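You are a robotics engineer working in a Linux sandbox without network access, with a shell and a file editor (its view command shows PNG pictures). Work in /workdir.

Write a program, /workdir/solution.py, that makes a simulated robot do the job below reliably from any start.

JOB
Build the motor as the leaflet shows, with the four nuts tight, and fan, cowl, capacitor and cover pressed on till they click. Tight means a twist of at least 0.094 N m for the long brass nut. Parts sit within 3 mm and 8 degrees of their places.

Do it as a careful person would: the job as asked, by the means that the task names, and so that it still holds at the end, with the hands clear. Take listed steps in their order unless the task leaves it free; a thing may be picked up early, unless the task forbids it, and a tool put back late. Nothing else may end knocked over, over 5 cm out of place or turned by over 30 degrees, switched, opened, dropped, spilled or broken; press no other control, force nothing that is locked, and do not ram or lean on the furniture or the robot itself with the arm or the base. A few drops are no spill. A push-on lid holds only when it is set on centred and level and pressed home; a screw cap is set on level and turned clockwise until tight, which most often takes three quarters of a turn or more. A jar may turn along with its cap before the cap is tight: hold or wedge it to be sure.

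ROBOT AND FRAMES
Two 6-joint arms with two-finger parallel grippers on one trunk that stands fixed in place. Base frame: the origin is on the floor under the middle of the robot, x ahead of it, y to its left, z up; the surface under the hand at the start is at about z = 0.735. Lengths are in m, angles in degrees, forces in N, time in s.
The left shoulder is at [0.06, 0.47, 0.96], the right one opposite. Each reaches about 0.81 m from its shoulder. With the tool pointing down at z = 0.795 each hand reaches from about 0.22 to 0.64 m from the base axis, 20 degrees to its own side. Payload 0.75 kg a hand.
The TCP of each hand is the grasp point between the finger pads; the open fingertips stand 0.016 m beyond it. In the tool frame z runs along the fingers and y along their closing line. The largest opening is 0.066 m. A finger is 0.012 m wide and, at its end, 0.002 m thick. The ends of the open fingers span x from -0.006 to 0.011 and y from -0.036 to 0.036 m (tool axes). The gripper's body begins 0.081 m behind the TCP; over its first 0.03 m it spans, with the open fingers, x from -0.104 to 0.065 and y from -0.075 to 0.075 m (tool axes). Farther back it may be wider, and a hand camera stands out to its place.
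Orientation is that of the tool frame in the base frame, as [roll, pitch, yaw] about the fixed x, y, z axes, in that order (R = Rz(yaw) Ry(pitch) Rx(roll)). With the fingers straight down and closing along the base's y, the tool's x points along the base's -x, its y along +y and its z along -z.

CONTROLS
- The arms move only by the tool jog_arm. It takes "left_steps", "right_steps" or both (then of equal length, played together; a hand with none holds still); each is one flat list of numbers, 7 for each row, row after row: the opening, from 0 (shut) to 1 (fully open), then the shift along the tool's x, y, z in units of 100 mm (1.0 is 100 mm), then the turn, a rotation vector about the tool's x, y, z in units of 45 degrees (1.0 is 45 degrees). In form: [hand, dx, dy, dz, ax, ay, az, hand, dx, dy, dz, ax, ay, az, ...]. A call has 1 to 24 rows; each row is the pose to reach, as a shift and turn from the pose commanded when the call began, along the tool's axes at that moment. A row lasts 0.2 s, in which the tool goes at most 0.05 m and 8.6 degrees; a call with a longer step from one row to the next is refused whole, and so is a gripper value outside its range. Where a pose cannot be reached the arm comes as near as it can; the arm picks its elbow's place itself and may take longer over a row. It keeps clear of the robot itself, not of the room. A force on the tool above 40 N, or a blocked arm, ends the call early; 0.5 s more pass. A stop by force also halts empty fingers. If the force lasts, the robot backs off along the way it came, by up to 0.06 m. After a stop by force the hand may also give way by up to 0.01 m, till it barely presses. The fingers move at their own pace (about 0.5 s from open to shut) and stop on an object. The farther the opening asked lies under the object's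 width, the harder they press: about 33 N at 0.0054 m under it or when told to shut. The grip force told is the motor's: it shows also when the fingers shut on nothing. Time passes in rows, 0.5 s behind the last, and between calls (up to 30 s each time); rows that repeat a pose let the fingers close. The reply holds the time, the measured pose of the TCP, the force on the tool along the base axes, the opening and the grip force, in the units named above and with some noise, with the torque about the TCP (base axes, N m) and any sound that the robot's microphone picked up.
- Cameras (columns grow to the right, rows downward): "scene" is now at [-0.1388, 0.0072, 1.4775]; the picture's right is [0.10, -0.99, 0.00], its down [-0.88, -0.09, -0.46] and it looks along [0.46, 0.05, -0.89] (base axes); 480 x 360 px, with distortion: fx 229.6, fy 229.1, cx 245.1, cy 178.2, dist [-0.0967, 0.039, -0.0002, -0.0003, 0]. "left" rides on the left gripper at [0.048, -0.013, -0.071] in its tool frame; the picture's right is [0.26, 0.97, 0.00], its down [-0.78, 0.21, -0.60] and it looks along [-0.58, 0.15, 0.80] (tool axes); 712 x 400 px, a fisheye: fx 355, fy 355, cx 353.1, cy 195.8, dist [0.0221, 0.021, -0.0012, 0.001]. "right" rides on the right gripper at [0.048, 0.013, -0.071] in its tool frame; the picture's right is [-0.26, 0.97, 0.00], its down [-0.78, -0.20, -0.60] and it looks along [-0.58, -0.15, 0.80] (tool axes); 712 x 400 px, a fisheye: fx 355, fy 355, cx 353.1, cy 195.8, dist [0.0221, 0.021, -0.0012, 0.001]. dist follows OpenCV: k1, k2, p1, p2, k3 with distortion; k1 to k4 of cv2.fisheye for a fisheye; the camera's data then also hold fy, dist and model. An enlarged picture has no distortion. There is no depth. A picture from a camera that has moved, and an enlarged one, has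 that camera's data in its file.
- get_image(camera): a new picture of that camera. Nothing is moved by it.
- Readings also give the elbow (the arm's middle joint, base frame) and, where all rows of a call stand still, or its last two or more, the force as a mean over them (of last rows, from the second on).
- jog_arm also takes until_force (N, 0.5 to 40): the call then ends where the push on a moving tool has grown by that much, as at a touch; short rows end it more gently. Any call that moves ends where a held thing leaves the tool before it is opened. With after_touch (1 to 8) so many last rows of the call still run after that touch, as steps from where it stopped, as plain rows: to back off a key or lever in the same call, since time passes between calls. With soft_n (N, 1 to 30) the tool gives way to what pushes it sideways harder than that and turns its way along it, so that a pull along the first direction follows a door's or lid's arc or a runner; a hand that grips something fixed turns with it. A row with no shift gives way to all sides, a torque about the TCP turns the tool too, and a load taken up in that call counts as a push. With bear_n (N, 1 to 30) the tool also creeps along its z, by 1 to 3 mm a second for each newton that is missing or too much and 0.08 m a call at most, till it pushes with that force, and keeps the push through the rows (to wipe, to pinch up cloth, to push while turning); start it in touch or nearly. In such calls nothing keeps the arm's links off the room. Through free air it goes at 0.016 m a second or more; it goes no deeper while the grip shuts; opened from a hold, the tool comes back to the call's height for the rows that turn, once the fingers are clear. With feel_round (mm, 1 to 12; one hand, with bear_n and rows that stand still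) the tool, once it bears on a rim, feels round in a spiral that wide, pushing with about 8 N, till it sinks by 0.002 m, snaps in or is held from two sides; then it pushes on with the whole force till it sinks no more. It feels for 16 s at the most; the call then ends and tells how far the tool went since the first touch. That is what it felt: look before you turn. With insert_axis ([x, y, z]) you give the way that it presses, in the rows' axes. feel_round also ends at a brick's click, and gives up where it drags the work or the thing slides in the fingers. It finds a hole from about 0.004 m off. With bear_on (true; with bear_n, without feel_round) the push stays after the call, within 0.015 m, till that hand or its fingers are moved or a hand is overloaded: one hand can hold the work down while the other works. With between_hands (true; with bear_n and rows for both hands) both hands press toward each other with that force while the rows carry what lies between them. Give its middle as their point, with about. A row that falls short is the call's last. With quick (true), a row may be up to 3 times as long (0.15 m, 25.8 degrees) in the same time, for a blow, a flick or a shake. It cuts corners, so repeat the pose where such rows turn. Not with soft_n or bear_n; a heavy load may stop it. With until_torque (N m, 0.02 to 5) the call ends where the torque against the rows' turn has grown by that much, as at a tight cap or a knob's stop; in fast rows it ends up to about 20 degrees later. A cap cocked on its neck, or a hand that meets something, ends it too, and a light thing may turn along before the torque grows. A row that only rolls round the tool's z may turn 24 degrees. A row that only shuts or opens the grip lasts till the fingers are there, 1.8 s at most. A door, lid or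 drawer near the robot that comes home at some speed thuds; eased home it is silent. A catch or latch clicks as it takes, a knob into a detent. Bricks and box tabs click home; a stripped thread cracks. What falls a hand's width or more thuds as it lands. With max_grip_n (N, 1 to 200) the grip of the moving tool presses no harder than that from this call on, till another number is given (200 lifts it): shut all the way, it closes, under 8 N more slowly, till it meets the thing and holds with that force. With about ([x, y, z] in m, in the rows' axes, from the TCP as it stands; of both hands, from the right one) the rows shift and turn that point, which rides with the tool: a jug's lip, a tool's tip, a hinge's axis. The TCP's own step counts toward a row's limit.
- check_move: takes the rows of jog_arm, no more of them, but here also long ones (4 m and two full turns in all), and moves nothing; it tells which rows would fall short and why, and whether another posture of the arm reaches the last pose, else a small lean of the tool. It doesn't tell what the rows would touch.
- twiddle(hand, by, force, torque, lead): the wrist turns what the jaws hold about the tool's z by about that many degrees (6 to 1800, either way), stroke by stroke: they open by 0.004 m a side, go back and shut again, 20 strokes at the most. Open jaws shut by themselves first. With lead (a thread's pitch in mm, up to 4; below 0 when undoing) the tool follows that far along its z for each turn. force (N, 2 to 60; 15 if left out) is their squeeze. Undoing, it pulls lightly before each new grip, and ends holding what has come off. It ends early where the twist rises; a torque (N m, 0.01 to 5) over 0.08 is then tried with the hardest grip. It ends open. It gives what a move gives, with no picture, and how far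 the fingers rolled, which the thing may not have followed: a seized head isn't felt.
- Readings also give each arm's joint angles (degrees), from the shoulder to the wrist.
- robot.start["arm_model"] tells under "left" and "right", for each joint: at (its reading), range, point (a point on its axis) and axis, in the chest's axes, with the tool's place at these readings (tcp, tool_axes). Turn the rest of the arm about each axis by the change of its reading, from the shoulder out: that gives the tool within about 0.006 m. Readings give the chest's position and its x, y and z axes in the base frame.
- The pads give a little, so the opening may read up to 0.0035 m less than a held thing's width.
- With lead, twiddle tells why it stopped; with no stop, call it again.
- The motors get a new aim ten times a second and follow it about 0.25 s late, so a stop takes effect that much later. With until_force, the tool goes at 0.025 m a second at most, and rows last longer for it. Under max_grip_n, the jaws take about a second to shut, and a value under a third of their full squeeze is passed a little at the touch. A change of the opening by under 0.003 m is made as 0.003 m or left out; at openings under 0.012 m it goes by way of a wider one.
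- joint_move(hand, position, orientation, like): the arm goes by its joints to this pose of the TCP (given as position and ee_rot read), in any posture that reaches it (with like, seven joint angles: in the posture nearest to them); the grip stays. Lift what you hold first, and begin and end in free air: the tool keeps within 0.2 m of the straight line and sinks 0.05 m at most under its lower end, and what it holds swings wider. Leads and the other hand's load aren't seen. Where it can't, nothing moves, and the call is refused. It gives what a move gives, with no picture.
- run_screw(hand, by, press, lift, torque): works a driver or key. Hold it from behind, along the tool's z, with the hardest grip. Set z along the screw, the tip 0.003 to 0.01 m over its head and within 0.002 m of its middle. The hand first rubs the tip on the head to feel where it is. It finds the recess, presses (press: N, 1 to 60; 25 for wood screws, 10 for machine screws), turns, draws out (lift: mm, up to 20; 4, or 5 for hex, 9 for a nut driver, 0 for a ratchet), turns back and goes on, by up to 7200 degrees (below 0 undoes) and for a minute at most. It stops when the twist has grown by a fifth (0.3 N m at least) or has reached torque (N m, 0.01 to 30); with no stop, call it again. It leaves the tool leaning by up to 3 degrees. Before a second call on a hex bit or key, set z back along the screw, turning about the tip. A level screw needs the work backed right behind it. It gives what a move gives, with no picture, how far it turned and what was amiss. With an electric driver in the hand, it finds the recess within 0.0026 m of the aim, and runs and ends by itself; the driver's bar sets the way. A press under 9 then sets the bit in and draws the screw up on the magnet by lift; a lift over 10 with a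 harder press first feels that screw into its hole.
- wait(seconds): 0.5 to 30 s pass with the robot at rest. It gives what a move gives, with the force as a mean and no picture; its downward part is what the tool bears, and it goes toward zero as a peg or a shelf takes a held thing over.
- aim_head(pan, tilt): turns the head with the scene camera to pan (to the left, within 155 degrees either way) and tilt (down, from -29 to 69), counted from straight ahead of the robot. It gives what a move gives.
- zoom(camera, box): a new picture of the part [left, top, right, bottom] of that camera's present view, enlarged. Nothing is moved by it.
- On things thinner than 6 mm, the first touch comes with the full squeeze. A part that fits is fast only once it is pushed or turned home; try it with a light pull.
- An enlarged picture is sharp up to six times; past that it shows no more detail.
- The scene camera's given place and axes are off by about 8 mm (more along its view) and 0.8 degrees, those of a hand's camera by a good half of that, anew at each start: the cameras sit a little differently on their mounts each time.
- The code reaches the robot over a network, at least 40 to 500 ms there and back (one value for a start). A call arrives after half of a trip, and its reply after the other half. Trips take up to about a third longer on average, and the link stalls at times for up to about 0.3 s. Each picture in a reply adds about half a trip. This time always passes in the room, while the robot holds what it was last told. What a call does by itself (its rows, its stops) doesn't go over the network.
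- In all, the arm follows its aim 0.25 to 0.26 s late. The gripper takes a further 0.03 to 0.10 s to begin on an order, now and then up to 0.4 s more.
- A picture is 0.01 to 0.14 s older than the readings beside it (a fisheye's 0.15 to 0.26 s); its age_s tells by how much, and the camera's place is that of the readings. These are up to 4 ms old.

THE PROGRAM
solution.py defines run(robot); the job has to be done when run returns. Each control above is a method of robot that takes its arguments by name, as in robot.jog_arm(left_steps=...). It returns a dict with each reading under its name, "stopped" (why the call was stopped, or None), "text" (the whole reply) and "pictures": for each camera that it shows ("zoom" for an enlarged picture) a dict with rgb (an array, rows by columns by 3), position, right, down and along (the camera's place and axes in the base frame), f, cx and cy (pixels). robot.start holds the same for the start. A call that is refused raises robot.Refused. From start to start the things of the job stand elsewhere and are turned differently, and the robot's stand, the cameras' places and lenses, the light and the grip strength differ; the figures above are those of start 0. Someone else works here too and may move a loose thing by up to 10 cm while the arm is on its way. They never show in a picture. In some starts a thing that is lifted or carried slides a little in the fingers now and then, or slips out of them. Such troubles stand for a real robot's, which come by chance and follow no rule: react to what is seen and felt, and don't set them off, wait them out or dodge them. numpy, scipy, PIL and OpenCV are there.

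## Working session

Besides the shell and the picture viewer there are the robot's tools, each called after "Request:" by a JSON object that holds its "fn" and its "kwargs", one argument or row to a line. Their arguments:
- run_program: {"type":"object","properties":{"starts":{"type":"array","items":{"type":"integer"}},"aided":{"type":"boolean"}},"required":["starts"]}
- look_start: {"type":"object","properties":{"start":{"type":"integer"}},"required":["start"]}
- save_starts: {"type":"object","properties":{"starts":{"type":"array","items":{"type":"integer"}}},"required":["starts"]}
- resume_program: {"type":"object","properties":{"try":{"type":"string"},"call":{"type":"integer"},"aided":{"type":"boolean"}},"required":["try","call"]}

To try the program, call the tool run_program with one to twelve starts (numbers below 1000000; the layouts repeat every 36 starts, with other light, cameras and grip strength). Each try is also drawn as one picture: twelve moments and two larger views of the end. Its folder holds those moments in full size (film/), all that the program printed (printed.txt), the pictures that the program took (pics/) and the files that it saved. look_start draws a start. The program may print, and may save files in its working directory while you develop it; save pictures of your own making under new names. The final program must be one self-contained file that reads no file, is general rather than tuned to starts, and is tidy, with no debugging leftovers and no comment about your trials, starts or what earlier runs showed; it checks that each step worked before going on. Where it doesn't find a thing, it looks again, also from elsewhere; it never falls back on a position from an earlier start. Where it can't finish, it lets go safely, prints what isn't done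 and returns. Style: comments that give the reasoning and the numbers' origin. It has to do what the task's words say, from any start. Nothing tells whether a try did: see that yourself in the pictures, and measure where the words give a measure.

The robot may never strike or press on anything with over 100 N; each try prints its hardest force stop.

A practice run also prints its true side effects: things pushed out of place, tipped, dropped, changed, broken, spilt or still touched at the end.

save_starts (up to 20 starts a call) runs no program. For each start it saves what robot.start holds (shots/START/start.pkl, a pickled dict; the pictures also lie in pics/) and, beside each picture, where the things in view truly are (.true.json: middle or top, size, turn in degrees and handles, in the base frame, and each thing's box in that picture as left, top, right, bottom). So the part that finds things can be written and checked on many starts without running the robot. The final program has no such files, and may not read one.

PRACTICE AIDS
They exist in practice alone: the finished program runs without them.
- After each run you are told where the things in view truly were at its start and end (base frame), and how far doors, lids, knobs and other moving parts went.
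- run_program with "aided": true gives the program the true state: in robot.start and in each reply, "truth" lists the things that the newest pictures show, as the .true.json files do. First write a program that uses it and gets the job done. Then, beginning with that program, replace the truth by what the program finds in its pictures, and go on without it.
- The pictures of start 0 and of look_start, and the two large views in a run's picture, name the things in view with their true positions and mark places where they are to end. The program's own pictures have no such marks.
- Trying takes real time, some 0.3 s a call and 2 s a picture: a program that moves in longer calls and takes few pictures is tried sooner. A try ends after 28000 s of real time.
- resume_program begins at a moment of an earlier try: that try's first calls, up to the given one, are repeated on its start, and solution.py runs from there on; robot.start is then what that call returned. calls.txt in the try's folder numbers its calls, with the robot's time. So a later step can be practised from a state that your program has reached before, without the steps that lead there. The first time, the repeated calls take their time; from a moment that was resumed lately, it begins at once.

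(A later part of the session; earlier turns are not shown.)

```bash
cd /workdir; cat exp4.py; cat setup0.py; cat devlog.py; cat build.py
```

```text
KN={'wave spring':SPRING,'small ball bearing':BEARING,'small stator':STATOR,'small rotor':ROTOR,'top end shield':SHIELD,'tie rod washer':WASHER,'slinger ring':SLINGER,'long brass nut':NUT,'cooling fan':FAN,'fan cowl':COWL,'white capacitor':CAPACITOR}
def from_truth(b,truth,M):
    for x in truth:
        if x['name'] in KN:
            k=KN[x['name']]; T=pose(np.array(x['centre'])-M-k.middle,rot_z(x['yaw']*DEG))
            if any(kk is k for kk,p in NESTS) or np.linalg.norm(T[:2,3])<.05: continue
            c=sorted([q for q in b.parts if q.kind is k and not q.fitted],key=lambda q:np.linalg.norm(q.pose[:2,3]-T[:2,3]))
            if c and (k is not NUT or np.linalg.norm(c[0].pose[:2,3]-T[:2,3])<.01 or len([q for q in b.parts if q.kind is k])==4): c[0].pose=T
            else: b.parts.append(Part(k,T))
def begin(robot):
    if STATE:
        f=thaw(STATE,robot); (f[0] if isinstance(f,tuple) else f).link.readings=robot.start; return f
    link,A,M=setup(robot); b=Bench(pose(-M))
    for k,p in NESTS: b.parts.append(Part(k,pose(np.array(p)*MM,rot_z(55*DEG))))
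    from_truth(b,robot.start['truth'],M)
    if abs(M[0]-.392)<.01:
        for k,p,y in ((COWL,(50.8,-160.8,0),0),(CAPACITOR,(-80.9,-102.3,0),0),(COVER,(-70,-183.1,0),114)):
            if not any(q.kind is k for q in b.parts): b.parts.append(Part(k,pose(np.array(p)*MM,rot_z(y*DEG))))
    f=Fitter(link,list(A.values()),b); f.step=0; f.M=M; checkpoint(robot,'cal',f); return f
RODS=[p[:2] for p in rectangle(28,28,0)]
STEPS=[Goal(SPRING,(0,0),147,53,55,42),Goal(BEARING,(0,0),147,51.2,48,43.5,tamp=15),Goal(STATOR,(0,0),147,46.75,41.65,41.65),Goal(ROTOR,(0,0),147,59,17,17),
       Goal(BEARING,(0,0),172,144,103.2,103.2,tamp=15),Goal(SHIELD,(0,0),165,135,103.6,103.6,4,tamp=30)]
STEPS+=[Goal(WASHER,r,160,131.9,126.5,119.65) for r in RODS]+[Goal(NUT,r,160,131.9,127.6,121.65,sweep=60*DEG) for r in RODS]
STEPS+=[Goal(SLINGER,(0,0),172,143.5,127.7,127.7,tamp=12.5),Goal(FAN,(0,0),172,143.5,133,133,tamp=4,clicks=True),Goal(COWL,(0,0),172,147,119.65,119.65,tamp=20,clicks=True),
        Goal(CAPACITOR,CUP,58,27.85,8,8,tamp=8,clicks=True),Goal(COVER,BOX,64,34,27.6,27.6,2,tamp=20,clicks=True)]
UNTIL=10
def one(f,robot):
    goal=STEPS[f.step]; kind=goal.kind
    plans=[(best_plan(f.bench,f.arms,p,goal),p) for p in f.bench.parts if p.kind is kind and not p.fitted]
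    plan,part=min([x for x in plans if x[0]],key=lambda x:x[0].cost); arm=plan.arm; T=goal.pose(0,plan.yaw)@plan.grasp.tool
    say(f.step,kind.name,arm.side,'lean %.0f heading %.0f cost %.1f t %.0f'%(plan.grasp.lean/DEG,np.degrees(np.arctan2(-T[0,1],T[1,1])),plan.cost,f.link.readings['time_s']))
    f.take(part,plan); eyes=f.bring(plan,goal); goal.explore=goal.clicks or kind is NUT
    if goal.explore: checkpoint(robot,f'over{f.step}',(f,plan,eyes))
    f.insert(plan,goal,eyes)
    if kind is NUT:
        z=apply(arm.tool,arm.held[:3,3])[2]; tight=0
        for k in range(NSTROKES):
            f.stroke(plan,goal,max(z-.5*MM,goal.home),k==0)
            if k%12==0:
                part.pose=goal.pose(z,plan.yaw); f.measure(part,f.views_at_motor(part,eyes),spread(.4,2,1,5),[goal.pose(z-d*MM,plan.yaw) for d in (0,2,4)]); z=part.pose[2,3]
            if arm.width>13*MM and k>3: tight+=1
            if tight>=2: break
    elif goal.clicks: print('   clicked',f.press(arm,plan.grasp.pad,28))
    elif goal.release==goal.home: f.press(arm,plan.grasp.pad,6)
    part.pose=arm.tool@arm.held
    f.let_go(arm,plan.grasp,max(22*MM,goal.entry+14*MM-goal.release if kind is not COWL else 0))
    gap=f.above_home(part,goal,eyes)
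    if goal.tamp and (gap is None or gap>1.2*MM):
        print('   tamp',f.tamp(plan,goal,part,28 if goal.clicks else 10)); gap=f.above_home(part,goal,eyes)
    say('  => gap',None if gap is None else round(gap/MM,1))
    part.pose=goal.pose(goal.home,plan.yaw); part.fitted=True
    z=apply(arm.tool,FINGERTIP)[2]
    if z<.14 and goal.at@goal.at<.002: arm.glide(shifted(arm.tool,(.15-z)*UP),8*MM)
NSTROKES=44
def main(robot):
    f=begin(robot)
    while f.step<UNTIL:
        try: one(f,robot)
        except Trouble as t:
            say('TROUBLE',t)
            if 'not where' not in str(t) or getattr(f,'lost',0)>2: raise
            f.lost=getattr(f,'lost',0)+1
            for a in f.arms: f.park(a)
            f.link.call('aim_head',pan=4,tilt=52); from_truth(f.bench,f.link.call('get_image',camera='scene')['truth'],f.M); continue
        f.step+=1; checkpoint(robot,f'done{f.step}',f)
def setup(robot):
    link=Link(robot); M=np.array(robot.start['truth'][0]['centre'])+[0.125,-0.16,-0.009]
    stand=pose(-M); A={s:Arm(link,s,stand) for s in SHOULDER}
    for s,arm in A.items():
        q=rest_joints(s); T=forward(s,q)
        link.call('joint_move',hand=s,position=[float(x) for x in T[:3,3]],orientation=[float(x) for x in Rotation.from_matrix(T[:3,:3]).as_euler('xyz',degrees=True)]); arm.aim=q
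        print(s,'fingers',round(arm.find_fingers(),2),d6(difference(arm.eye,arm.given_eye)))
    for s,arm in A.items():
        calibrate(arm); arm.swing(rest_joints(s)); g=arm.geometry
        print(s,'rms',d6(np.sqrt(np.mean([difference(g.tool(a),b)**2 for a,b in g.fixes],0))))
    return link,A,M

import pickle, time, traceback, os, base64, zlib
np.set_printoptions(precision=2, suppress=True, linewidth=200)
def d6(d): return f"{d[:3]*1000} {np.degrees(d[3:])}"
class Log:
    def __init__(s, robot): s.r=robot; s.log=[('start',{},robot.start)]; s.start=robot.start; s.Refused=robot.Refused; s.notes=[]; s.truth={}
    def __getattr__(s, n):
        def f(**k):
            t0=time.time(); rep=getattr(s.r,n)(**k); keep=dict(rep); keep['real']=time.time()-t0
            if rep.get('pictures'): keep['pictures']={c:{a:b for a,b in p.items() if a!='rgb'} for c,p in rep['pictures'].items()}
            s.log.append((n,k,keep)); return rep
        return f
    def note(s, tag, **k): s.notes.append((len(s.log)-1,tag,k))
    def save(s): pickle.dump((s.log,s.notes),open('log.pkl','wb'))
def _globals_by_id(): return {id(v):k for k,v in globals().items() if isinstance(v,(Kind,Shape,Goal,type)) or callable(v)}
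def freeze(obj):
    import io; names=_globals_by_id()
    class P(pickle.Pickler):
        def persistent_id(s,o):
            if isinstance(o,Log): return ('robot',)
            if isinstance(o,(Kind,Shape)) and id(o) in names: return ('g',names[id(o)])
            if isinstance(o,type) and o.__module__==Kind.__module__: return ('g',o.__name__)
            if isinstance(o,np.ndarray) and o.ndim==3 and o.size>50000: return ('z',o.shape,str(o.dtype))
            if isinstance(o,dict) and 'truth' in o: return ('d',pickle.dumps({k:v for k,v in o.items() if k not in('truth','pictures')}))
        def reducer_override(s,o):
            if type(o).__module__==Kind.__module__ and not isinstance(o,type): return (object.__new__,(type(o),),o.__dict__)
            return NotImplemented
    b=io.BytesIO(); P(b,2).dump(obj); return base64.b64encode(zlib.compress(b.getvalue())).decode()
def thaw(text,robot):
    import io
    class U(pickle.Unpickler):
        def persistent_load(s,p): return robot if p[0]=='robot' else globals()[p[1]] if p[0]=='g' else np.zeros(p[1],p[2]) if p[0]=='z' else pickle.loads(p[1])
    return U(io.BytesIO(zlib.decompress(base64.b64decode(text)))).load()
def checkpoint(robot,name,obj):
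    robot.wait(seconds=0.5); robot.note('checkpoint',name=name,state=freeze(obj)); robot.save()
def run(robot):
    t0=time.time(); c0=time.process_time(); robot=Log(robot)
    try: main(robot)
    except Exception: print(traceback.format_exc()); say(traceback.format_exc()[-300:])
    robot.save(); say('calls',len(robot.log),'real %.0f cpu %.0f'%(time.time()-t0,time.process_time()-c0))
import builtins
_out=open('out.txt','w')
def print(*a,**k): builtins.print(*a,file=_out,flush=True)
def say(*a): print(*a); builtins.print(*a)
"""python3 build.py [exp.py ...] [RUN:checkpoint]: concatenates src modules (+ dev logging, an experiment, a saved state) into solution.py"""
import glob,sys,pickle,re
t='\n\n\n'.join(open(f).read().strip('\n') for f in sorted(glob.glob('/workdir/src/m[0-9]_*.py')))+'\n'
if len(sys.argv)>1:
    t+='\n\n'+open('/workdir/devlog.py').read()+'\nSTATE=None\n'
    for f in sys.argv[1:]:
        if ':' in f:
            run,name=f.split(':'); d=glob.glob(f'/workdir/runs/{run}*')[-1]; log,notes=pickle.load(open(d+'/log.pkl','rb'))
            i,_,k=[n for n in notes if n[1]=='checkpoint' and n[2]['name']==name][-1]
            L=[l for l in open(d+'/calls.txt') if re.match(r'\s*\d',l)]; off=len(L)-(len(log)-1)
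            print(d.split('/')[-1],'log index',i,'time',log[i][2]['time_s'],'->',L[i+off-1][:100].strip())
            t+=f"\nSTATE={k['state']!r}\n"
        elif '=' in f: t+='\n'+f+'\n'
        else: t+='\n\n'+open(f).read()
open('/workdir/solution.py','w').write(t); compile(t,'s','exec'); print(len(t.split('\n')),'lines')
```

```bash
cd /workdir; cat src/m1_geom.py src/m2_vision.py
```

```text
import itertools

import cv2
import numpy as np
from scipy.spatial.transform import Rotation

MM = 0.001
DEG = np.pi / 180
UP = np.array([0.0, 0.0, 1.0])


# ---------------------------------------------------------------- poses

def rot_x(a):
    c, s = np.cos(a), np.sin(a)
    return np.array([[1, 0, 0], [0, c, -s], [0, s, c]])


def rot_y(a):
    c, s = np.cos(a), np.sin(a)
    return np.array([[c, 0, s], [0, 1, 0], [-s, 0, c]])


def rot_z(a):
    c, s = np.cos(a), np.sin(a)
    return np.array([[c, -s, 0], [s, c, 0], [0, 0, 1]])


def rot(vector):
    return cv2.Rodrigues(np.asarray(vector, float))[0]


def rot_vector(R):
    return Rotation.from_matrix(R).as_rotvec()


def unit(v):
    v = np.asarray(v, float)
    return v / np.maximum(np.linalg.norm(v, axis=-1, keepdims=True), 1e-12)


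def wrap(angle, period=2 * np.pi):
    return (angle + period / 2) % period - period / 2


def pose(p=(0, 0, 0), R=None):
    T = np.eye(4)
    T[:3, 3] = p
    if R is not None:
        T[:3, :3] = R
    return T


def inverse(T):
    return pose(-T[:3, :3].T @ T[:3, 3], T[:3, :3].T)


def apply(T, points):
    return np.asarray(points, float) @ T[:3, :3].T + T[:3, 3]


def shifted(T, by):
    return pose(T[:3, 3] + by, T[:3, :3])


def nudged(T, step):
    """T shifted by step[:3] and turned about its own origin by step[3:], both in the outer axes."""
    return pose(T[:3, 3] + step[:3], rot(step[3:]) @ T[:3, :3])


def difference(A, B):
    """The step that nudges B into A."""
    return np.r_[A[:3, 3] - B[:3, 3], rot_vector(A[:3, :3] @ B[:3, :3].T)]


def blend(A, B, share):
    return nudged(A, share * difference(B, A))


def tilt_of(T):
    return np.arccos(np.clip(T[2, 2], -1, 1))


def yaw_of(T):
    return np.arctan2(T[1, 0] - T[0, 1], T[0, 0] + T[1, 1])


def tool_axes(heading, lean, over=False):
    """The tool leaning from straight down toward `heading`, its closing line level.

    With `over` it is rolled by half a turn, so that the hand camera looks from above.
    """
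    return rot_z(heading) @ rot_y(np.pi - lean) @ rot_z(np.pi * over)


# ---------------------------------------------------------------- the arm's kinematics
# Lengths as robot.start["arm_model"] gives them. The upper arm has a sideways offset, hence CRANK.

UPPER_ARM, FOREARM, WRIST_TO_TCP, CRANK = 0.30585, 0.300, 0.1997, 11.227 * DEG
SHOULDER = {"left": np.array([0.06, 0.47, 0.96]), "right": np.array([0.06, -0.47, 0.96])}


def forward(side, q):
    upper, fore = q[1] + CRANK, q[1] + q[2]
    wrist = SHOULDER[side] + rot_z(q[0]) @ [UPPER_ARM * np.sin(upper) + FOREARM * np.sin(fore), 0,
                                            UPPER_ARM * np.cos(upper) + FOREARM * np.cos(fore)]
    R = rot_z(q[0]) @ rot_y(fore) @ rot_z(q[3]) @ rot_y(q[4]) @ rot_z(q[5])
    return pose(wrist + WRIST_TO_TCP * R[:, 2], R)


def joints_for(side, T):
    """The elbow-up joint angles for a tool pose, or None where the arm is too short."""
    w = T[:3, 3] - WRIST_TO_TCP * T[:3, 2] - SHOULDER[side]
    c = (w @ w - UPPER_ARM ** 2 - FOREARM ** 2) / (2 * UPPER_ARM * FOREARM)
    if abs(c) >= 1:
        return None
    bend, waist = np.arccos(c), np.arctan2(w[1], w[0])
    upper = np.arctan2(np.hypot(w[0], w[1]), w[2]) - np.arctan2(FOREARM * np.sin(bend), UPPER_ARM + FOREARM * c)
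    M = (rot_z(waist) @ rot_y(upper + bend)).T @ T[:3, :3]
    return np.array([waist, upper - CRANK, bend + CRANK, np.arctan2(M[1, 2], M[0, 2]),
                     np.arccos(np.clip(M[2, 2], -1, 1)), np.arctan2(M[2, 1], -M[2, 0])])


def jacobian(side, q):
    T = forward(side, q)
    return np.column_stack([difference(forward(side, q + d), T) / 1e-5 for d in 1e-5 * np.eye(6)])
# ---------------------------------------------------------------- models of solid things

class Shape:
    """A rigid thing: the edges that a camera sees on it, and the solids that hide edges and block hands.

    All sizes are given in mm. An edge with a radius is a rounded one or a cylinder's wall: it shows
    where the line of sight grazes it.
    """

    def __init__(self):
        self.edges = np.zeros((0, 7))  # point, tangent, signed radius
        self.tubes, self.hulls = [], []

    def edge(self, points, tangents, radius):
        for r in (radius, -radius) if radius else (0,):
            self.edges = np.vstack([self.edges, np.c_[points * MM, unit(tangents), np.full(len(points), r * MM)]])
        return self

    def line(self, a, b, count=10, radius=0):
        a, b = np.array(a, float), np.array(b, float)
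        share = (np.arange(count)[:, None] + 0.75) / (count + 0.5)
        return self.edge(a + share * (b - a), np.tile(b - a, (count, 1)), radius)

    def loop(self, corners, count=10, radius=0):
        for a, b in zip(corners, np.roll(corners, 1, axis=0)):
            self.line(a, b, count, radius)
        return self

    def ring(self, r, z, at=(0, 0), count=40, radius=0):
        a = (np.arange(count) + 0.3) * 2 * np.pi / count
        points = np.c_[at[0] + r * np.cos(a), at[1] + r * np.sin(a), np.full(count, z)]
        return self.edge(points, np.c_[-np.sin(a), np.cos(a), 0 * a], radius)

    def wall(self, r, low, high, at=(0, 0), count=10):
        return self.line((*at, low), (*at, high), count, r)

    def tube(self, inner, outer, low, high, at=(0, 0)):
        self.tubes.append(np.array([*at, inner, outer, low, high]) * MM)
        return self

    def prism(self, outline, low, high):
        """A convex solid on a counter-clockwise outline."""
        outline = np.array(outline, float)[:, :2] * MM
        along = np.roll(outline, -1, axis=0) - outline
        normal = unit(np.c_[along[:, 1], -along[:, 0]])
        self.hulls.append(np.vstack([np.c_[normal, 0 * normal[:, 0], (normal * outline).sum(1)],
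                                     [0, 0, 1, high * MM], [0, 0, -1, -low * MM]]))
        return self

    def rounded_block(self, hx, hy, low, high, radius, at=(0, 0), count=16):
        for z in (low + radius, high - radius):
            self.loop(rectangle(hx - radius, hy - radius, z, at), count, radius)
        self.prism(rectangle(hx - radius, hy - radius, 0, at), low, high)
        return self.prism(rectangle(hx, hy, 0, at), low + radius, high - radius)

    def add(self, other, T):
        """Take in another shape that stands upright at T."""
        R, p = T[:3, :3], T[:3, 3]
        self.edges = np.vstack([self.edges, np.c_[apply(T, other.edges[:, :3]), other.edges[:, 3:6] @ R.T, other.edges[:, 6]]])
        self.tubes += [np.r_[apply(T, [*tube[:2], 0])[:2], tube[2:4], tube[4:] + p[2]] for tube in other.tubes]
        self.hulls += [np.c_[hull[:, :3] @ R.T, hull[:, 3] + hull[:, :3] @ R.T @ p] for hull in other.hulls]
        return self

    def outline(self, eye):
        """The edges' points and tangents as seen from `eye`, both in the shape's own frame."""
        P, T, r = self.edges[:, :3], self.edges[:, 3:6], self.edges[:, 6:]
        out = eye - P
        out -= (out * T).sum(1, keepdims=True) * T
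        far = np.maximum(np.linalg.norm(out, axis=1, keepdims=True), np.abs(r) + 1e-6)
        out /= far
        return P + r * r / far * out + r * np.sqrt(1 - (r / far) ** 2) * np.cross(T, out), T

    def hides(self, P, eye, skin):
        """Which points lie behind the solids, each made thinner by `skin`."""
        D = eye - P
        D = np.where(np.abs(D) < 1e-9, 1e-9, D)
        flat = D[:, 0] ** 2 + D[:, 1] ** 2
        hidden = np.zeros(len(P), bool)
        for x, y, inner, outer, low, high in self.tubes:
            ox, oy = P[:, 0] - x, P[:, 1] - y
            mid = -(ox * D[:, 0] + oy * D[:, 1]) / flat
            miss = (ox * ox + oy * oy) / flat - mid * mid
            half = np.sqrt(np.maximum((outer - skin) ** 2 / flat - miss, 0))
            t0, t1 = (low + skin - P[:, 2]) / D[:, 2], (high - skin - P[:, 2]) / D[:, 2]
            enter = np.maximum(np.maximum(mid - half, np.minimum(t0, t1)), 0)
            leave = np.minimum(np.minimum(mid + half, np.maximum(t0, t1)), 1)
            bore = np.sqrt(np.maximum((inner + skin) ** 2 / flat - miss, 0)) * (inner > 0)
            hidden |= (enter < leave) & ~((mid - bore <= enter) & (leave <= mid + bore))
        for hull in self.hulls:
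            speed = D @ hull[:, :3].T
            t = (hull[:, 3] - skin - P @ hull[:, :3].T) / np.where(np.abs(speed) < 1e-12, 1e-12, speed)
            enter = np.where(speed < 0, t, 0).max(1, initial=0)
            hidden |= enter < np.where(speed >= 0, t, 1).min(1, initial=1)
        return hidden

    def distance(self, P, beyond=np.inf):
        """How far points lie outside the solids (a lower bound near the corners of prisms), up to `beyond`."""
        gap = np.full(len(P), beyond)
        if not len(P):
            return gap
        least, most = P.min(0), P.max(0)
        for x, y, inner, outer, low, high in self.tubes:
            if (least < np.array([x + outer, y + outer, high]) + beyond).all() and (most > np.array([x - outer, y - outer, low]) - beyond).all():
                r = np.hypot(P[:, 0] - x, P[:, 1] - y)
                dr = np.maximum(r - outer, inner - r) if inner else r - outer
                dz = np.maximum(low - P[:, 2], P[:, 2] - high)
                gap = np.minimum(gap, np.where((dr > 0) & (dz > 0), np.hypot(dr, dz), np.maximum(dr, dz)))
        for hull in self.hulls:
            if (np.minimum(hull[:, :3] * least, hull[:, :3] * most).sum(1) - hull[:, 3]).max() < beyond:
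                gap = np.minimum(gap, (hull[:, :3] @ P.T - hull[:, 3:]).max(0))
        return gap


def rectangle(hx, hy, z, at=(0, 0)):
    return [(at[0] + sx * hx, at[1] + sy * hy, z) for sx, sy in ((1, 1), (-1, 1), (-1, -1), (1, -1))]


# ---------------------------------------------------------------- pictures

class View:
    """A picture with its lens, the camera's pose as best known, and what is known to block the sight."""

    def __init__(self, picture, camera=None, blockers=()):
        self.rgb = picture["rgb"]
        self.focal = np.array([picture["f"], picture.get("fy", picture["f"])])
        self.centre = np.array([picture["cx"], picture["cy"]])
        self.model, self.dist = picture.get("model"), picture.get("dist")
        self.given = pose(picture["position"], Rotation.from_matrix(
            np.array([picture["right"], picture["down"], picture["along"]]).T).as_matrix())
        self.camera = self.given if camera is None else camera
        self.blockers = list(blockers)
        # The square root evens out the grain between dark and bright parts.
        self.tone = np.sqrt(self.rgb.astype(np.float32) + 4)
        self._smooth = {}

    def smooth(self, sigma):
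        if sigma not in self._smooth:
            self._smooth[sigma] = cv2.GaussianBlur(self.tone, (0, 0), sigma)
        return self._smooth[sigma]

    def project(self, points):
        X = apply(inverse(self.camera), np.atleast_2d(points))
        if self.model == "fisheye":
            r = np.maximum(np.hypot(X[:, 0], X[:, 1]), 1e-12)
            angle = np.arctan2(r, X[:, 2])
            xy = X[:, :2] * (angle * np.polyval([*self.dist[::-1], 1], angle ** 2) / r)[:, None]
        else:
            xy = X[:, :2] / np.maximum(X[:, 2:], 1e-4)
            if self.model:  # the head camera's tangential terms are under a tenth of a pixel
                xy = xy * np.polyval([self.dist[1], self.dist[0], 1], (xy ** 2).sum(1))[:, None]
        return xy * self.focal + self.centre

    def rays(self, pixels):
        xy = (np.atleast_2d(pixels) - self.centre) / self.focal
        seen = np.maximum(np.linalg.norm(xy, axis=1), 1e-12)
        r = seen
        if self.model:
            terms = [*self.dist[::-1], 1] if self.model == "fisheye" else [self.dist[1], self.dist[0], 1]
            for _ in range(8):
                r = seen / np.polyval(terms, r * r)
        angle = r if self.model == "fisheye" else np.arctan(r)
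        return np.c_[xy * (np.sin(angle) / seen)[:, None], np.cos(angle)] @ self.camera[:3, :3].T

    def on_level(self, pixels, z):
        eye, rays = self.camera[:3, 3], self.rays(pixels)
        return eye + rays * ((z - eye[2]) / np.minimum(rays[:, 2], -1e-3))[:, None]

    def pixels_per_metre(self, point):
        X = apply(inverse(self.camera), point)
        return self.focal[0] / (np.linalg.norm(X) if self.model == "fisheye" else max(X[2], 0.02))

    def contains(self, pixels, margin=3):
        height, width = self.rgb.shape[:2]
        return ((pixels >= margin) & (pixels <= [width - 1 - margin, height - 1 - margin])).all(-1)

    def blocked(self, points, skin=-1.0 * MM):
        hidden = np.zeros(len(points), bool)
        for shape, T in self.blockers:
            back = inverse(T)
            hidden |= shape.hides(apply(back, points), apply(back, self.camera[:3, 3]), skin)
        return hidden

    def outline(self, shape, T):
        """The visible edge points of a shape at T: in space, in the picture, and the normals there."""
        eye = apply(inverse(T), self.camera[:3, 3])
        P, tangent = shape.outline(eye)
        seen = ~shape.hides(P, eye, 0.1 * MM)
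        P, tangent = apply(T, P[seen]), tangent[seen] @ T[:3, :3].T
        uv = self.project(P)
        seen = self.contains(uv) & ~self.blocked(P)
        P, uv = P[seen], uv[seen]
        along = unit(self.project(P + 1e-4 * tangent[seen]) - uv)
        return P, uv, np.c_[along[:, 1], -along[:, 0]]

    def edges_near(self, uv, normal, reach):
        """For each point, the offset along its normal (pixels) and the strength of the likeliest edge."""
        steps = np.arange(-reach - 1.5, reach + 1.6, 0.5)
        across = np.c_[-normal[:, 1], normal[:, 0]]
        profile = sum(sample(self.smooth(0.9), (uv + k * across)[:, None] + steps[:, None] * normal[:, None])
                      for k in (-1.5, 0, 1.5)) / 3
        slope, steps = np.linalg.norm(profile[:, 2:] - profile[:, :-2], axis=2), steps[1:-1]
        middle = slope[:, 1:-1]
        merit = np.where((middle >= slope[:, :-2]) & (middle > slope[:, 2:]),
                         np.sqrt(middle) * np.exp(-(steps[1:-1] / reach) ** 2), 0)
        i, j = np.arange(len(uv)), merit.argmax(1) + 1
        a, b, c = slope[i, j - 1], slope[i, j], slope[i, j + 1]
        offset = steps[j] + 0.25 * np.clip((a - c) / np.minimum(a - 2 * b + c, -1e-6), -1, 1)
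        return offset, b * (merit.max(1) > 0)

    def edge_fit(self, uv, normal, sigma):
        """0 to 1 for each point: is there an edge that runs the expected way?"""
        key = ("slopes", sigma)
        if key not in self._smooth:
            gx, gy = (cv2.Sobel(self.smooth(sigma), cv2.CV_32F, k, 1 - k, scale=sigma / 8) for k in (1, 0))
            xx, xy, yy = (gx * gx).sum(2), (gx * gy).sum(2), (gy * gy).sum(2)
            # Doubled angle, as light-to-dark and dark-to-light count alike; 0.2 is a faint but real edge.
            self._smooth[key] = np.dstack([xx - yy, 2 * xy]) / (xx + yy + 0.2 ** 2)[..., None]
        doubled = np.stack([normal[..., 0] ** 2 - normal[..., 1] ** 2, 2 * normal[..., 0] * normal[..., 1]], -1)
        agree = (sample(self._smooth[key], uv, cv2.BORDER_CONSTANT) * doubled).sum(-1)
        return np.maximum(agree, 0) ** 2


def sample(image, pixels, border=cv2.BORDER_REPLICATE):
    """Bilinear samples at an array of pixel positions of two or three dimensions."""
    grid = np.asarray(pixels, np.float32)
    out = cv2.remap(image, grid if grid.ndim == 3 else grid[None], None, cv2.INTER_LINEAR, borderMode=border)
    return out if grid.ndim == 3 else out[0]


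# ---------------------------------------------------------------- fitting models to pictures

def seek(view, shape, guesses, radius, grain, level=True):
    """Slide each guessed pose over the picture, `radius` metres at most; return the best pose and its score.

    The pose found keeps its height if `level`, else its distance from the camera.
    """
    best = (guesses[0], 0.0)
    for T in guesses:
        P, uv, normal = view.outline(shape, T)
        if len(P) < 12:
            continue
        keep = slice(None, None, 1 + len(P) // 250)
        middle = P.mean(0)
        scale = view.pixels_per_metre(middle)
        step = float(np.clip(round(grain * scale), 1, 6))
        ticks = np.arange(-int(radius * scale / step), int(radius * scale / step) + 1) * step
        shifts = np.array([s for s in itertools.product(ticks, ticks) if np.hypot(*s) <= radius * scale])
        scores = np.concatenate([view.edge_fit(uv[keep] + part[:, None], normal[keep], step).mean(1)
                                 for part in np.array_split(shifts, 1 + len(shifts) // 4000)])
        if scores.max() > best[1]:
            pixel, eye = view.project(middle) + shifts[scores.argmax()], view.camera[:3, 3]
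            there = (view.on_level(pixel, middle[2]) if level
                     else eye + view.rays(pixel) * np.linalg.norm(middle - eye))[0]
            best = (shifted(T, there - middle), scores.max())
    return best


def fit(items, T, spread, reaches, prior=None):
    """Refine a pose on the edges of (view, shape) pairs.

    `spread` gives the standard deviations of shift and turn about `prior` (or T); `reaches` how far
    (metres) edges are sought in each round. Returns the pose and the share of edge points that agree.
    """
    prior = T if prior is None else prior
    stiff = np.diag(1 / np.square(spread))
    agree = 0.0
    for reach in reaches:
        rows, misses, trust, slack = [], [], [], []
        for view, shape in items:
            P, uv, normal = view.outline(shape, T)
            if len(P) < 6:
                continue
            scale = view.pixels_per_metre(P.mean(0))
            offset, strength = view.edges_near(uv, normal, max(reach * scale, 2.0))
            pull = np.column_stack([((view.project(P + d) - uv) * normal).sum(1) / 1e-4 for d in 1e-4 * np.eye(3)])
            rows.append(np.c_[pull, np.cross(P - T[:3, 3], pull)] / scale)
            misses.append(offset / scale)
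            trust.append(np.clip((strength - 0.1) / 0.4, 0, 1))
            slack.append(np.full(len(P), max(reach / 3, 0.6 / scale)))
        if not rows:
            return T, 0.0
        J, miss, trust, slack = (np.concatenate(x) for x in (rows, misses, trust, slack))
        step = np.zeros(6)
        for _ in range(4):
            weight = trust / (1 + ((miss - J @ step) / slack) ** 2) ** 2
            # Neighbouring points share the model's errors: all together count as 40 points good to 0.15 mm.
            weight = weight * min(1, 40 / max(weight.sum(), 1e-9)) / np.maximum(0.15 * MM, slack / 3) ** 2
            step = np.linalg.solve(J.T * weight @ J + stiff, J.T @ (weight * miss) - stiff @ difference(T, prior))
        T = nudged(T, step)
        agree = np.mean((np.abs(miss - J @ step) < 1.5 * slack) & (trust > 0.2))
    return T, agree
```

```bash
cd /workdir; cat src/m3_shapes.py; cat src/m6_bench.py
```

```text
def fingers(width):
    """Both fingers in the tool frame, `width` (m) apart. Only the three sharp outlines of each are edges."""
    shape, h = Shape(), width / MM / 2
    for s in (1, -1):
        shape.line((8.5, s * h, 16), (-1.25, s * h, 16), 10)
        shape.line((-1.25, s * h, 16), (-15.7, s * (h + 3.95), -24), 20)
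        shape.line((8.5, s * (h + 2.1), 16), (14.5, s * (h + 15.2), -14), 20)
    return shape


def finger_solids(width):
    shape, h = Shape(), width / 2
    for s in (1, -1):
        # Each face as a normal and a point on it: inner, outer, the two flanks, tip, root.
        faces = [((0, -s, -0.099), (0, s * h, 16 * MM)), ((0, s, 0.437), (0, s * (h + 2.1 * MM), 16 * MM)),
                 ((1, 0, 0.2), (8.5 * MM, 0, 16 * MM)), ((-1, 0, 0.361), (-1.25 * MM, 0, 16 * MM)),
                 ((0, 0, 1), (0, 0, 16 * MM)), ((0, 0, -1), (0, 0, -60 * MM))]
        shape.hulls.append(np.array([[*unit(n), unit(n) @ p] for n, p in faces]))
    return shape


ROD, ROD_TOP, FLANGE_TOP, SEAT_TOP = 28.0, 131.9, 41.65, 51.2
CUP, CUP_TOP, BOX, BOX_TOP = (0, 72.0), 27.85, (0, -69.85), 34.0


def motor_base():
    shape = Shape().rounded_block(50, 95, 0, 8.1, 2.25, count=20).tube(0, 28, 0, 34)
    shape.loop(rectangle(36.85, 36.85, FLANGE_TOP), 14).loop(rectangle(36.85, 36.85, 34), 10)
    shape.prism(rectangle(36.85, 36.85, 0), 34, FLANGE_TOP)
    for x, y, _ in rectangle(ROD, ROD, 0):
        shape.wall(2.9, FLANGE_TOP + 2, ROD_TOP - 2, (x, y), 14).ring(2, ROD_TOP, (x, y), 10)
        shape.tube(0, 2.9, FLANGE_TOP, ROD_TOP - 1, (x, y))
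    for x, y, _ in rectangle(40.05, 84.6, 0):  # bolt heads
        shape.ring(3.75, 11.05, (x, y), 10)
    shape.ring(25.4, 46.75).ring(23.6, 46.75).tube(23.6, 25.4, FLANGE_TOP, 46.75)  # spigot
    shape.ring(16.3, SEAT_TOP).ring(13.1, SEAT_TOP).tube(13.1, 16.3, FLANGE_TOP, SEAT_TOP).ring(6.5, 41.75, count=20)
    shape.ring(15.85, CUP_TOP, CUP, 24).ring(13.8, CUP_TOP, CUP, 24).wall(15.85, 8.1, CUP_TOP, CUP, 5)
    shape.tube(13.8, 15.85, 8.1, CUP_TOP, CUP)
    shape.loop(rectangle(23.6, 17.55, BOX_TOP - 1.4, BOX), 10, 1.4)
    return shape.prism(rectangle(25, 18.95, 0, BOX), 8.1, BOX_TOP - 1.4)


BASE = motor_base()


def hexagon(z):
    return [(7.45 * np.cos(a), 7.45 * np.sin(a), z) for a in np.radians(np.arange(0, 360, 60))]


def nut_shape():
    shape = Shape().prism(hexagon(0), 0, 18)
    for z in (0, 18):
        shape.loop(hexagon(z), 5).ring(3.35, z, count=18)
    for a, b in zip(hexagon(0), hexagon(18)):
        shape.line(a, b, 7)
    return shape


def rotor_shape():
    shape = Shape().ring(3.75, 127, count=20).ring(5, 125.8, count=20).wall(5, 88, 125, count=20).wall(5, 2, 32, count=12)
    shape.ring(6.9, 85.6, count=20).ring(8.4, 82, count=20).ring(14.25, 81.8).ring(14.4, 38.7).wall(15.4, 44, 77, count=16)
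    return shape.tube(0, 5, 1, 125.8).tube(0, 14.25, 38.7, 81.8).tube(0, 15.4, 43.3, 77.3)


def shield_shape():
    shape = Shape().ring(5.9, 24, count=24).ring(25.6, 24).ring(26.6, 23.1).ring(29.9, 16).ring(29.9, 10.3)
    shape.wall(26.6, 16, 23, count=3).tube(5.9, 26.6, 5, 23.1).tube(5.9, 29.9, 10.3, 16).tube(5.9, 16.3, 0, 24)
    for x, y, _ in rectangle(ROD, ROD, 0):
        shape.ring(8, 16, (x, y), 20).ring(3.55, 16, (x, y), 14).ring(8, 10.3, (x, y), 20).tube(3.55, 8, 10.3, 16, (x, y))
    return shape


def fan_shape():
    shape = Shape().ring(25, 1.5, count=60).ring(9, 13.1, count=30).ring(8.05, 14.1, count=30).tube(0, 25, 0, 1.5).tube(0, 9, 0, 13.1)
    for R in (rot_z(blade * 40 * DEG) for blade in range(9)):
        for side in (0.9, -0.9):
            shape.line(R @ [10, side, 12.4], R @ [24.8, side, 12.4], 5)
        shape.line(R @ [24.8, 0, 2], R @ [24.8, 0, 12.4], 3).prism(np.array(rectangle(7.9, 0.9, 0, (16.9, 0))) @ R.T, 0, 12.4)
    return shape


def cowl_shape():
    shape = Shape().ring(30, 0, count=60).wall(30, 0, 33, count=14).tube(27, 30, 0, 33).tube(0, 30, 31, 33)
    for r in (30, 27, 23.3, 21, 17.8, 15.5, 12.3, 10.1, 6.9):  # the grille
        shape.ring(r, 32.95, count=int(1.5 * r))
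    return shape


def spring_shape():
    """A thin ring with three waves."""
    shape, a = Shape().tube(8.6, 12.7, 0.5, 1.5), np.arange(60) * 6 * DEG
    for r, wave in ((12.68, 0.47), (8.58, 0.40)):
        shape.edge(np.c_[r * np.cos(a), r * np.sin(a), 1 + wave * np.cos(3 * a)],
                    np.c_[-r * np.sin(a), r * np.cos(a), -3 * wave * np.sin(3 * a)], 0)
    return shape


class Kind:
    """A kind of part, its frame at the middle of its foot.

    `fold`: its symmetry about z (0 if round). `grip`: the height of the fingertips when they hold it; if it is
    `flat`, that of their lower corners. `holds`: the ways to take it, each as the hand's heading (degrees, None
    for any), the width between the pads and how far ahead of the axis they touch. `squeeze`: the grip force.
    `weight`: in N, where it matters.
    """

    def __init__(self, name, shape, radius, height, grip, holds, fold=0, flat=False, squeeze=200, weight=0.0):
        self.name, self.shape, self.fold, self.flat, self.squeeze, self.weight = name, shape, fold, flat, squeeze, weight
        self.radius, self.height, self.grip, self.holds = radius * MM, height * MM, grip * MM, holds
        self.middle = np.array([0, 0, self.height / 2])
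        self.hull = np.vstack([shape.outline(eye)[0] for eye in ((1, 0, 0), (0, 1, 0))])


SPRING = Kind("wave spring", spring_shape(), 13, 2, -1.5, [(None, 25.4, 0)], fold=3, flat=True, squeeze=12)
BEARING = Kind("bearing", Shape().ring(12.75, 8, count=50).ring(11.05, 8, count=50).ring(7.07, 8).ring(5.85, 8, count=30)
               .ring(5.15, 7.25, count=30).ring(12.9, 0.6, count=50).wall(12.9, 1, 7.5, count=5).tube(5.15, 12.9, 0.6, 7.9),
               13, 8, 4.8, [(None, 25.8, 0)], flat=True, squeeze=20)
STATOR = Kind("stator", Shape().ring(30, 72, count=70).ring(28, 72).ring(27, 71, count=60).ring(30, 0, count=70).ring(17.2, 56)
              .wall(30, 0, 72, count=24).tube(27, 30, 0, 71).tube(17.2, 27, 14, 56), 30, 72, 62, [(None, 60, 0)], weight=4.3)
ROTOR = Kind("rotor", rotor_shape(), 15.5, 127, 112, [(None, 10, 0)], weight=2.2)
SHIELD = Kind("top end shield", shield_shape(), 47.6, 24, 18.5, [(None, 53.2, 0)], fold=4, flat=True)
WASHER = Kind("washer", Shape().ring(7.35, 2).ring(3.55, 2, count=30).ring(7.5, 0.2).tube(3.55, 7.4, 0.2, 2),
              7.5, 2, -1.5, [(None, 15, 0)], flat=True, squeeze=12)
NUT = Kind("nut", nut_shape(), 7.5, 18, 11.5, [(0, 12.9, 0)], fold=6)
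SLINGER = Kind("slinger ring", Shape().ring(10, 5, count=50).ring(5.9, 5, count=30).ring(5.05, 4.3, count=30).ring(10, 0.1, count=50)
               .wall(10, 0, 5, count=3).tube(5.05, 10, 0.1, 5), 10, 5, 1.5, [(None, 20, 0)], flat=True, squeeze=12)
# Of nine blades none are opposite; two that are 160 degrees apart face each other along a chord.
FAN = Kind("fan", fan_shape(), 25, 14, 6.5, [(10, 49.2, 4.3), (-170, 49.2, -4.3)], fold=9, squeeze=20)
COWL = Kind("cowl", cowl_shape(), 30, 33, 24, [(None, 60, 0)], squeeze=20)
CAPACITOR = Kind("capacitor", Shape().ring(10.95, 52.3).ring(12.5, 50.9).ring(12.5, 40).ring(12.5, 30.1).ring(12.5, 1.5)
                 .wall(12.5, 2, 50, count=20).tube(0, 12.5, 1.5, 50.9), 12.5, 52.3, 40, [(None, 25, 0)], squeeze=20)
COVER = Kind("cover", Shape().rounded_block(24.9, 18.9, 6.4, 16.4, 1.2, count=14).loop(rectangle(21.3, 15.3, 0.3), 8)
             .prism(rectangle(21.3, 15.3, 0), 0.3, 6.4), 31, 16.4, 9.5, [(0, 37.8, 0), (90, 49.8, 0)], fold=2, flat=True, squeeze=20)


class Part:
    def __init__(self, kind, T):
        self.kind, self.pose, self.fitted = kind, T, False

    @property
    def middle(self):
        return apply(self.pose, self.kind.middle)


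# The kit's tray, 12 mm thick, with its holders at fixed places about the motor (mm).
TRAY, TABLE = ((-180, -450), (155, 450)), -12 * MM
NESTS = [(SPRING, (-125, 160, 8)), (BEARING, (-125, 220, 6)), (BEARING, (-125, 280, 6)), (SLINGER, (85, 280, 6))]
NESTS += [(WASHER, (-130, -150 - 48 * k, 8)) for k in range(4)]
ROTOR_STAND = (-26, 277)


def fixtures():
    shape = Shape().tube(5.4, 19, 0, 34.6, ROTOR_STAND)
    for kind, (x, y, z) in NESTS:
        if kind in (SPRING, WASHER):
            shape.prism(rectangle(kind.radius / MM + 6, 0.42 * kind.radius / MM, 0, (x, y)), 0, z)
        else:
            shape.tube(0, 6, 0, z, (x, y))
    for y in (435, -435):  # handles
        shape.prism(rectangle(72, 10, 0, (-10, y)), 0, 40)
    return shape


FIXTURES = fixtures()
# ---------------------------------------------------------------- setting up

def fix_on_base(arm, view, shape=BASE, doubt=0.0):
    """Improve the arm's geometry from a view of the motor base, which may lie `doubt` metres beside where it should."""
    T = np.eye(4)
    if doubt:
        sight = unit(-view.camera[:3, 3])
        guesses = [pose(sight * depth * doubt, rot(sight * roll * doubt))
                   for depth in (-0.3, 0, 0.3) for roll in np.linspace(-4, 4, 3 + 2 * int(doubt / (10 * MM)))]
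        T, _ = seek(view, shape, guesses, doubt, 2 * MM, level=False)
    reaches = np.array([6, 5, 4, 3, 2, 1.5, 1, 0.7, 0.5] if doubt else [2, 1.5, 1, 0.7, 0.5]) * MM
    T, agree = fit([(view, shape)], T, np.repeat([30 * MM, 5 * DEG], 3), reaches)
    if agree > 0.68:
        arm.geometry.add_fix(view.q, inverse(T) @ view.tool)
    return T, agree


def calibrate(arm):
    """Look at the motor base from postures that differ in every joint."""
    toward = azimuth(arm, np.zeros(3))
    doubts = [35 * MM, 20 * MM, 15 * MM, 10 * MM]
    for turn, lean, sight in ((0, 15, 38), (0, 38, 52), (-45, 25, 42), (45, 25, 42), (20, 0, 45), (-20, 8, 22),
                              (30, 40, 52), (-30, 40, 52), (0, 0, 30)):
        fixes = len(arm.geometry.fixes)
        if fixes == 6:
            return
        R = tool_axes(toward + turn * DEG, lean * DEG)
        # The fingertips stay 45 mm above the rods; the camera sees the flange at `sight` degrees from straight down.
        tip = (ROD_TOP + 45) * MM * UP
        eye = tip + R @ (arm.eye[:3, 3] - FINGERTIP)
        back = rot_z(toward + turn * DEG) @ [-(eye[2] - FLANGE_TOP * MM) * np.tan(sight * DEG), 0, 0]
        T = pose(tip - R @ FINGERTIP + back - eye * [1, 1, 0], R)
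        options = [arm.geometry.joints(shifted(T, rot_z(toward) @ [-nearer * MM, 0, 0])) for nearer in range(0, 90, 10)]
        options = [q for q in options if within_limits(q)]
        if options:
            arm.swing(options[0], hold=2)
            view = arm.look(np.array([0, 0, 50 * MM]), 0.25)
            X, agree = fix_on_base(arm, view, doubt=doubts[min(fixes, 3)])
            print("cal", arm.side, turn, lean, round(agree, 2), d6(difference(X, np.eye(4))))  # DEV
    if len(arm.geometry.fixes) < 4:
        raise Trouble(f"the {arm.side} hand's camera does not make out the motor base")
```

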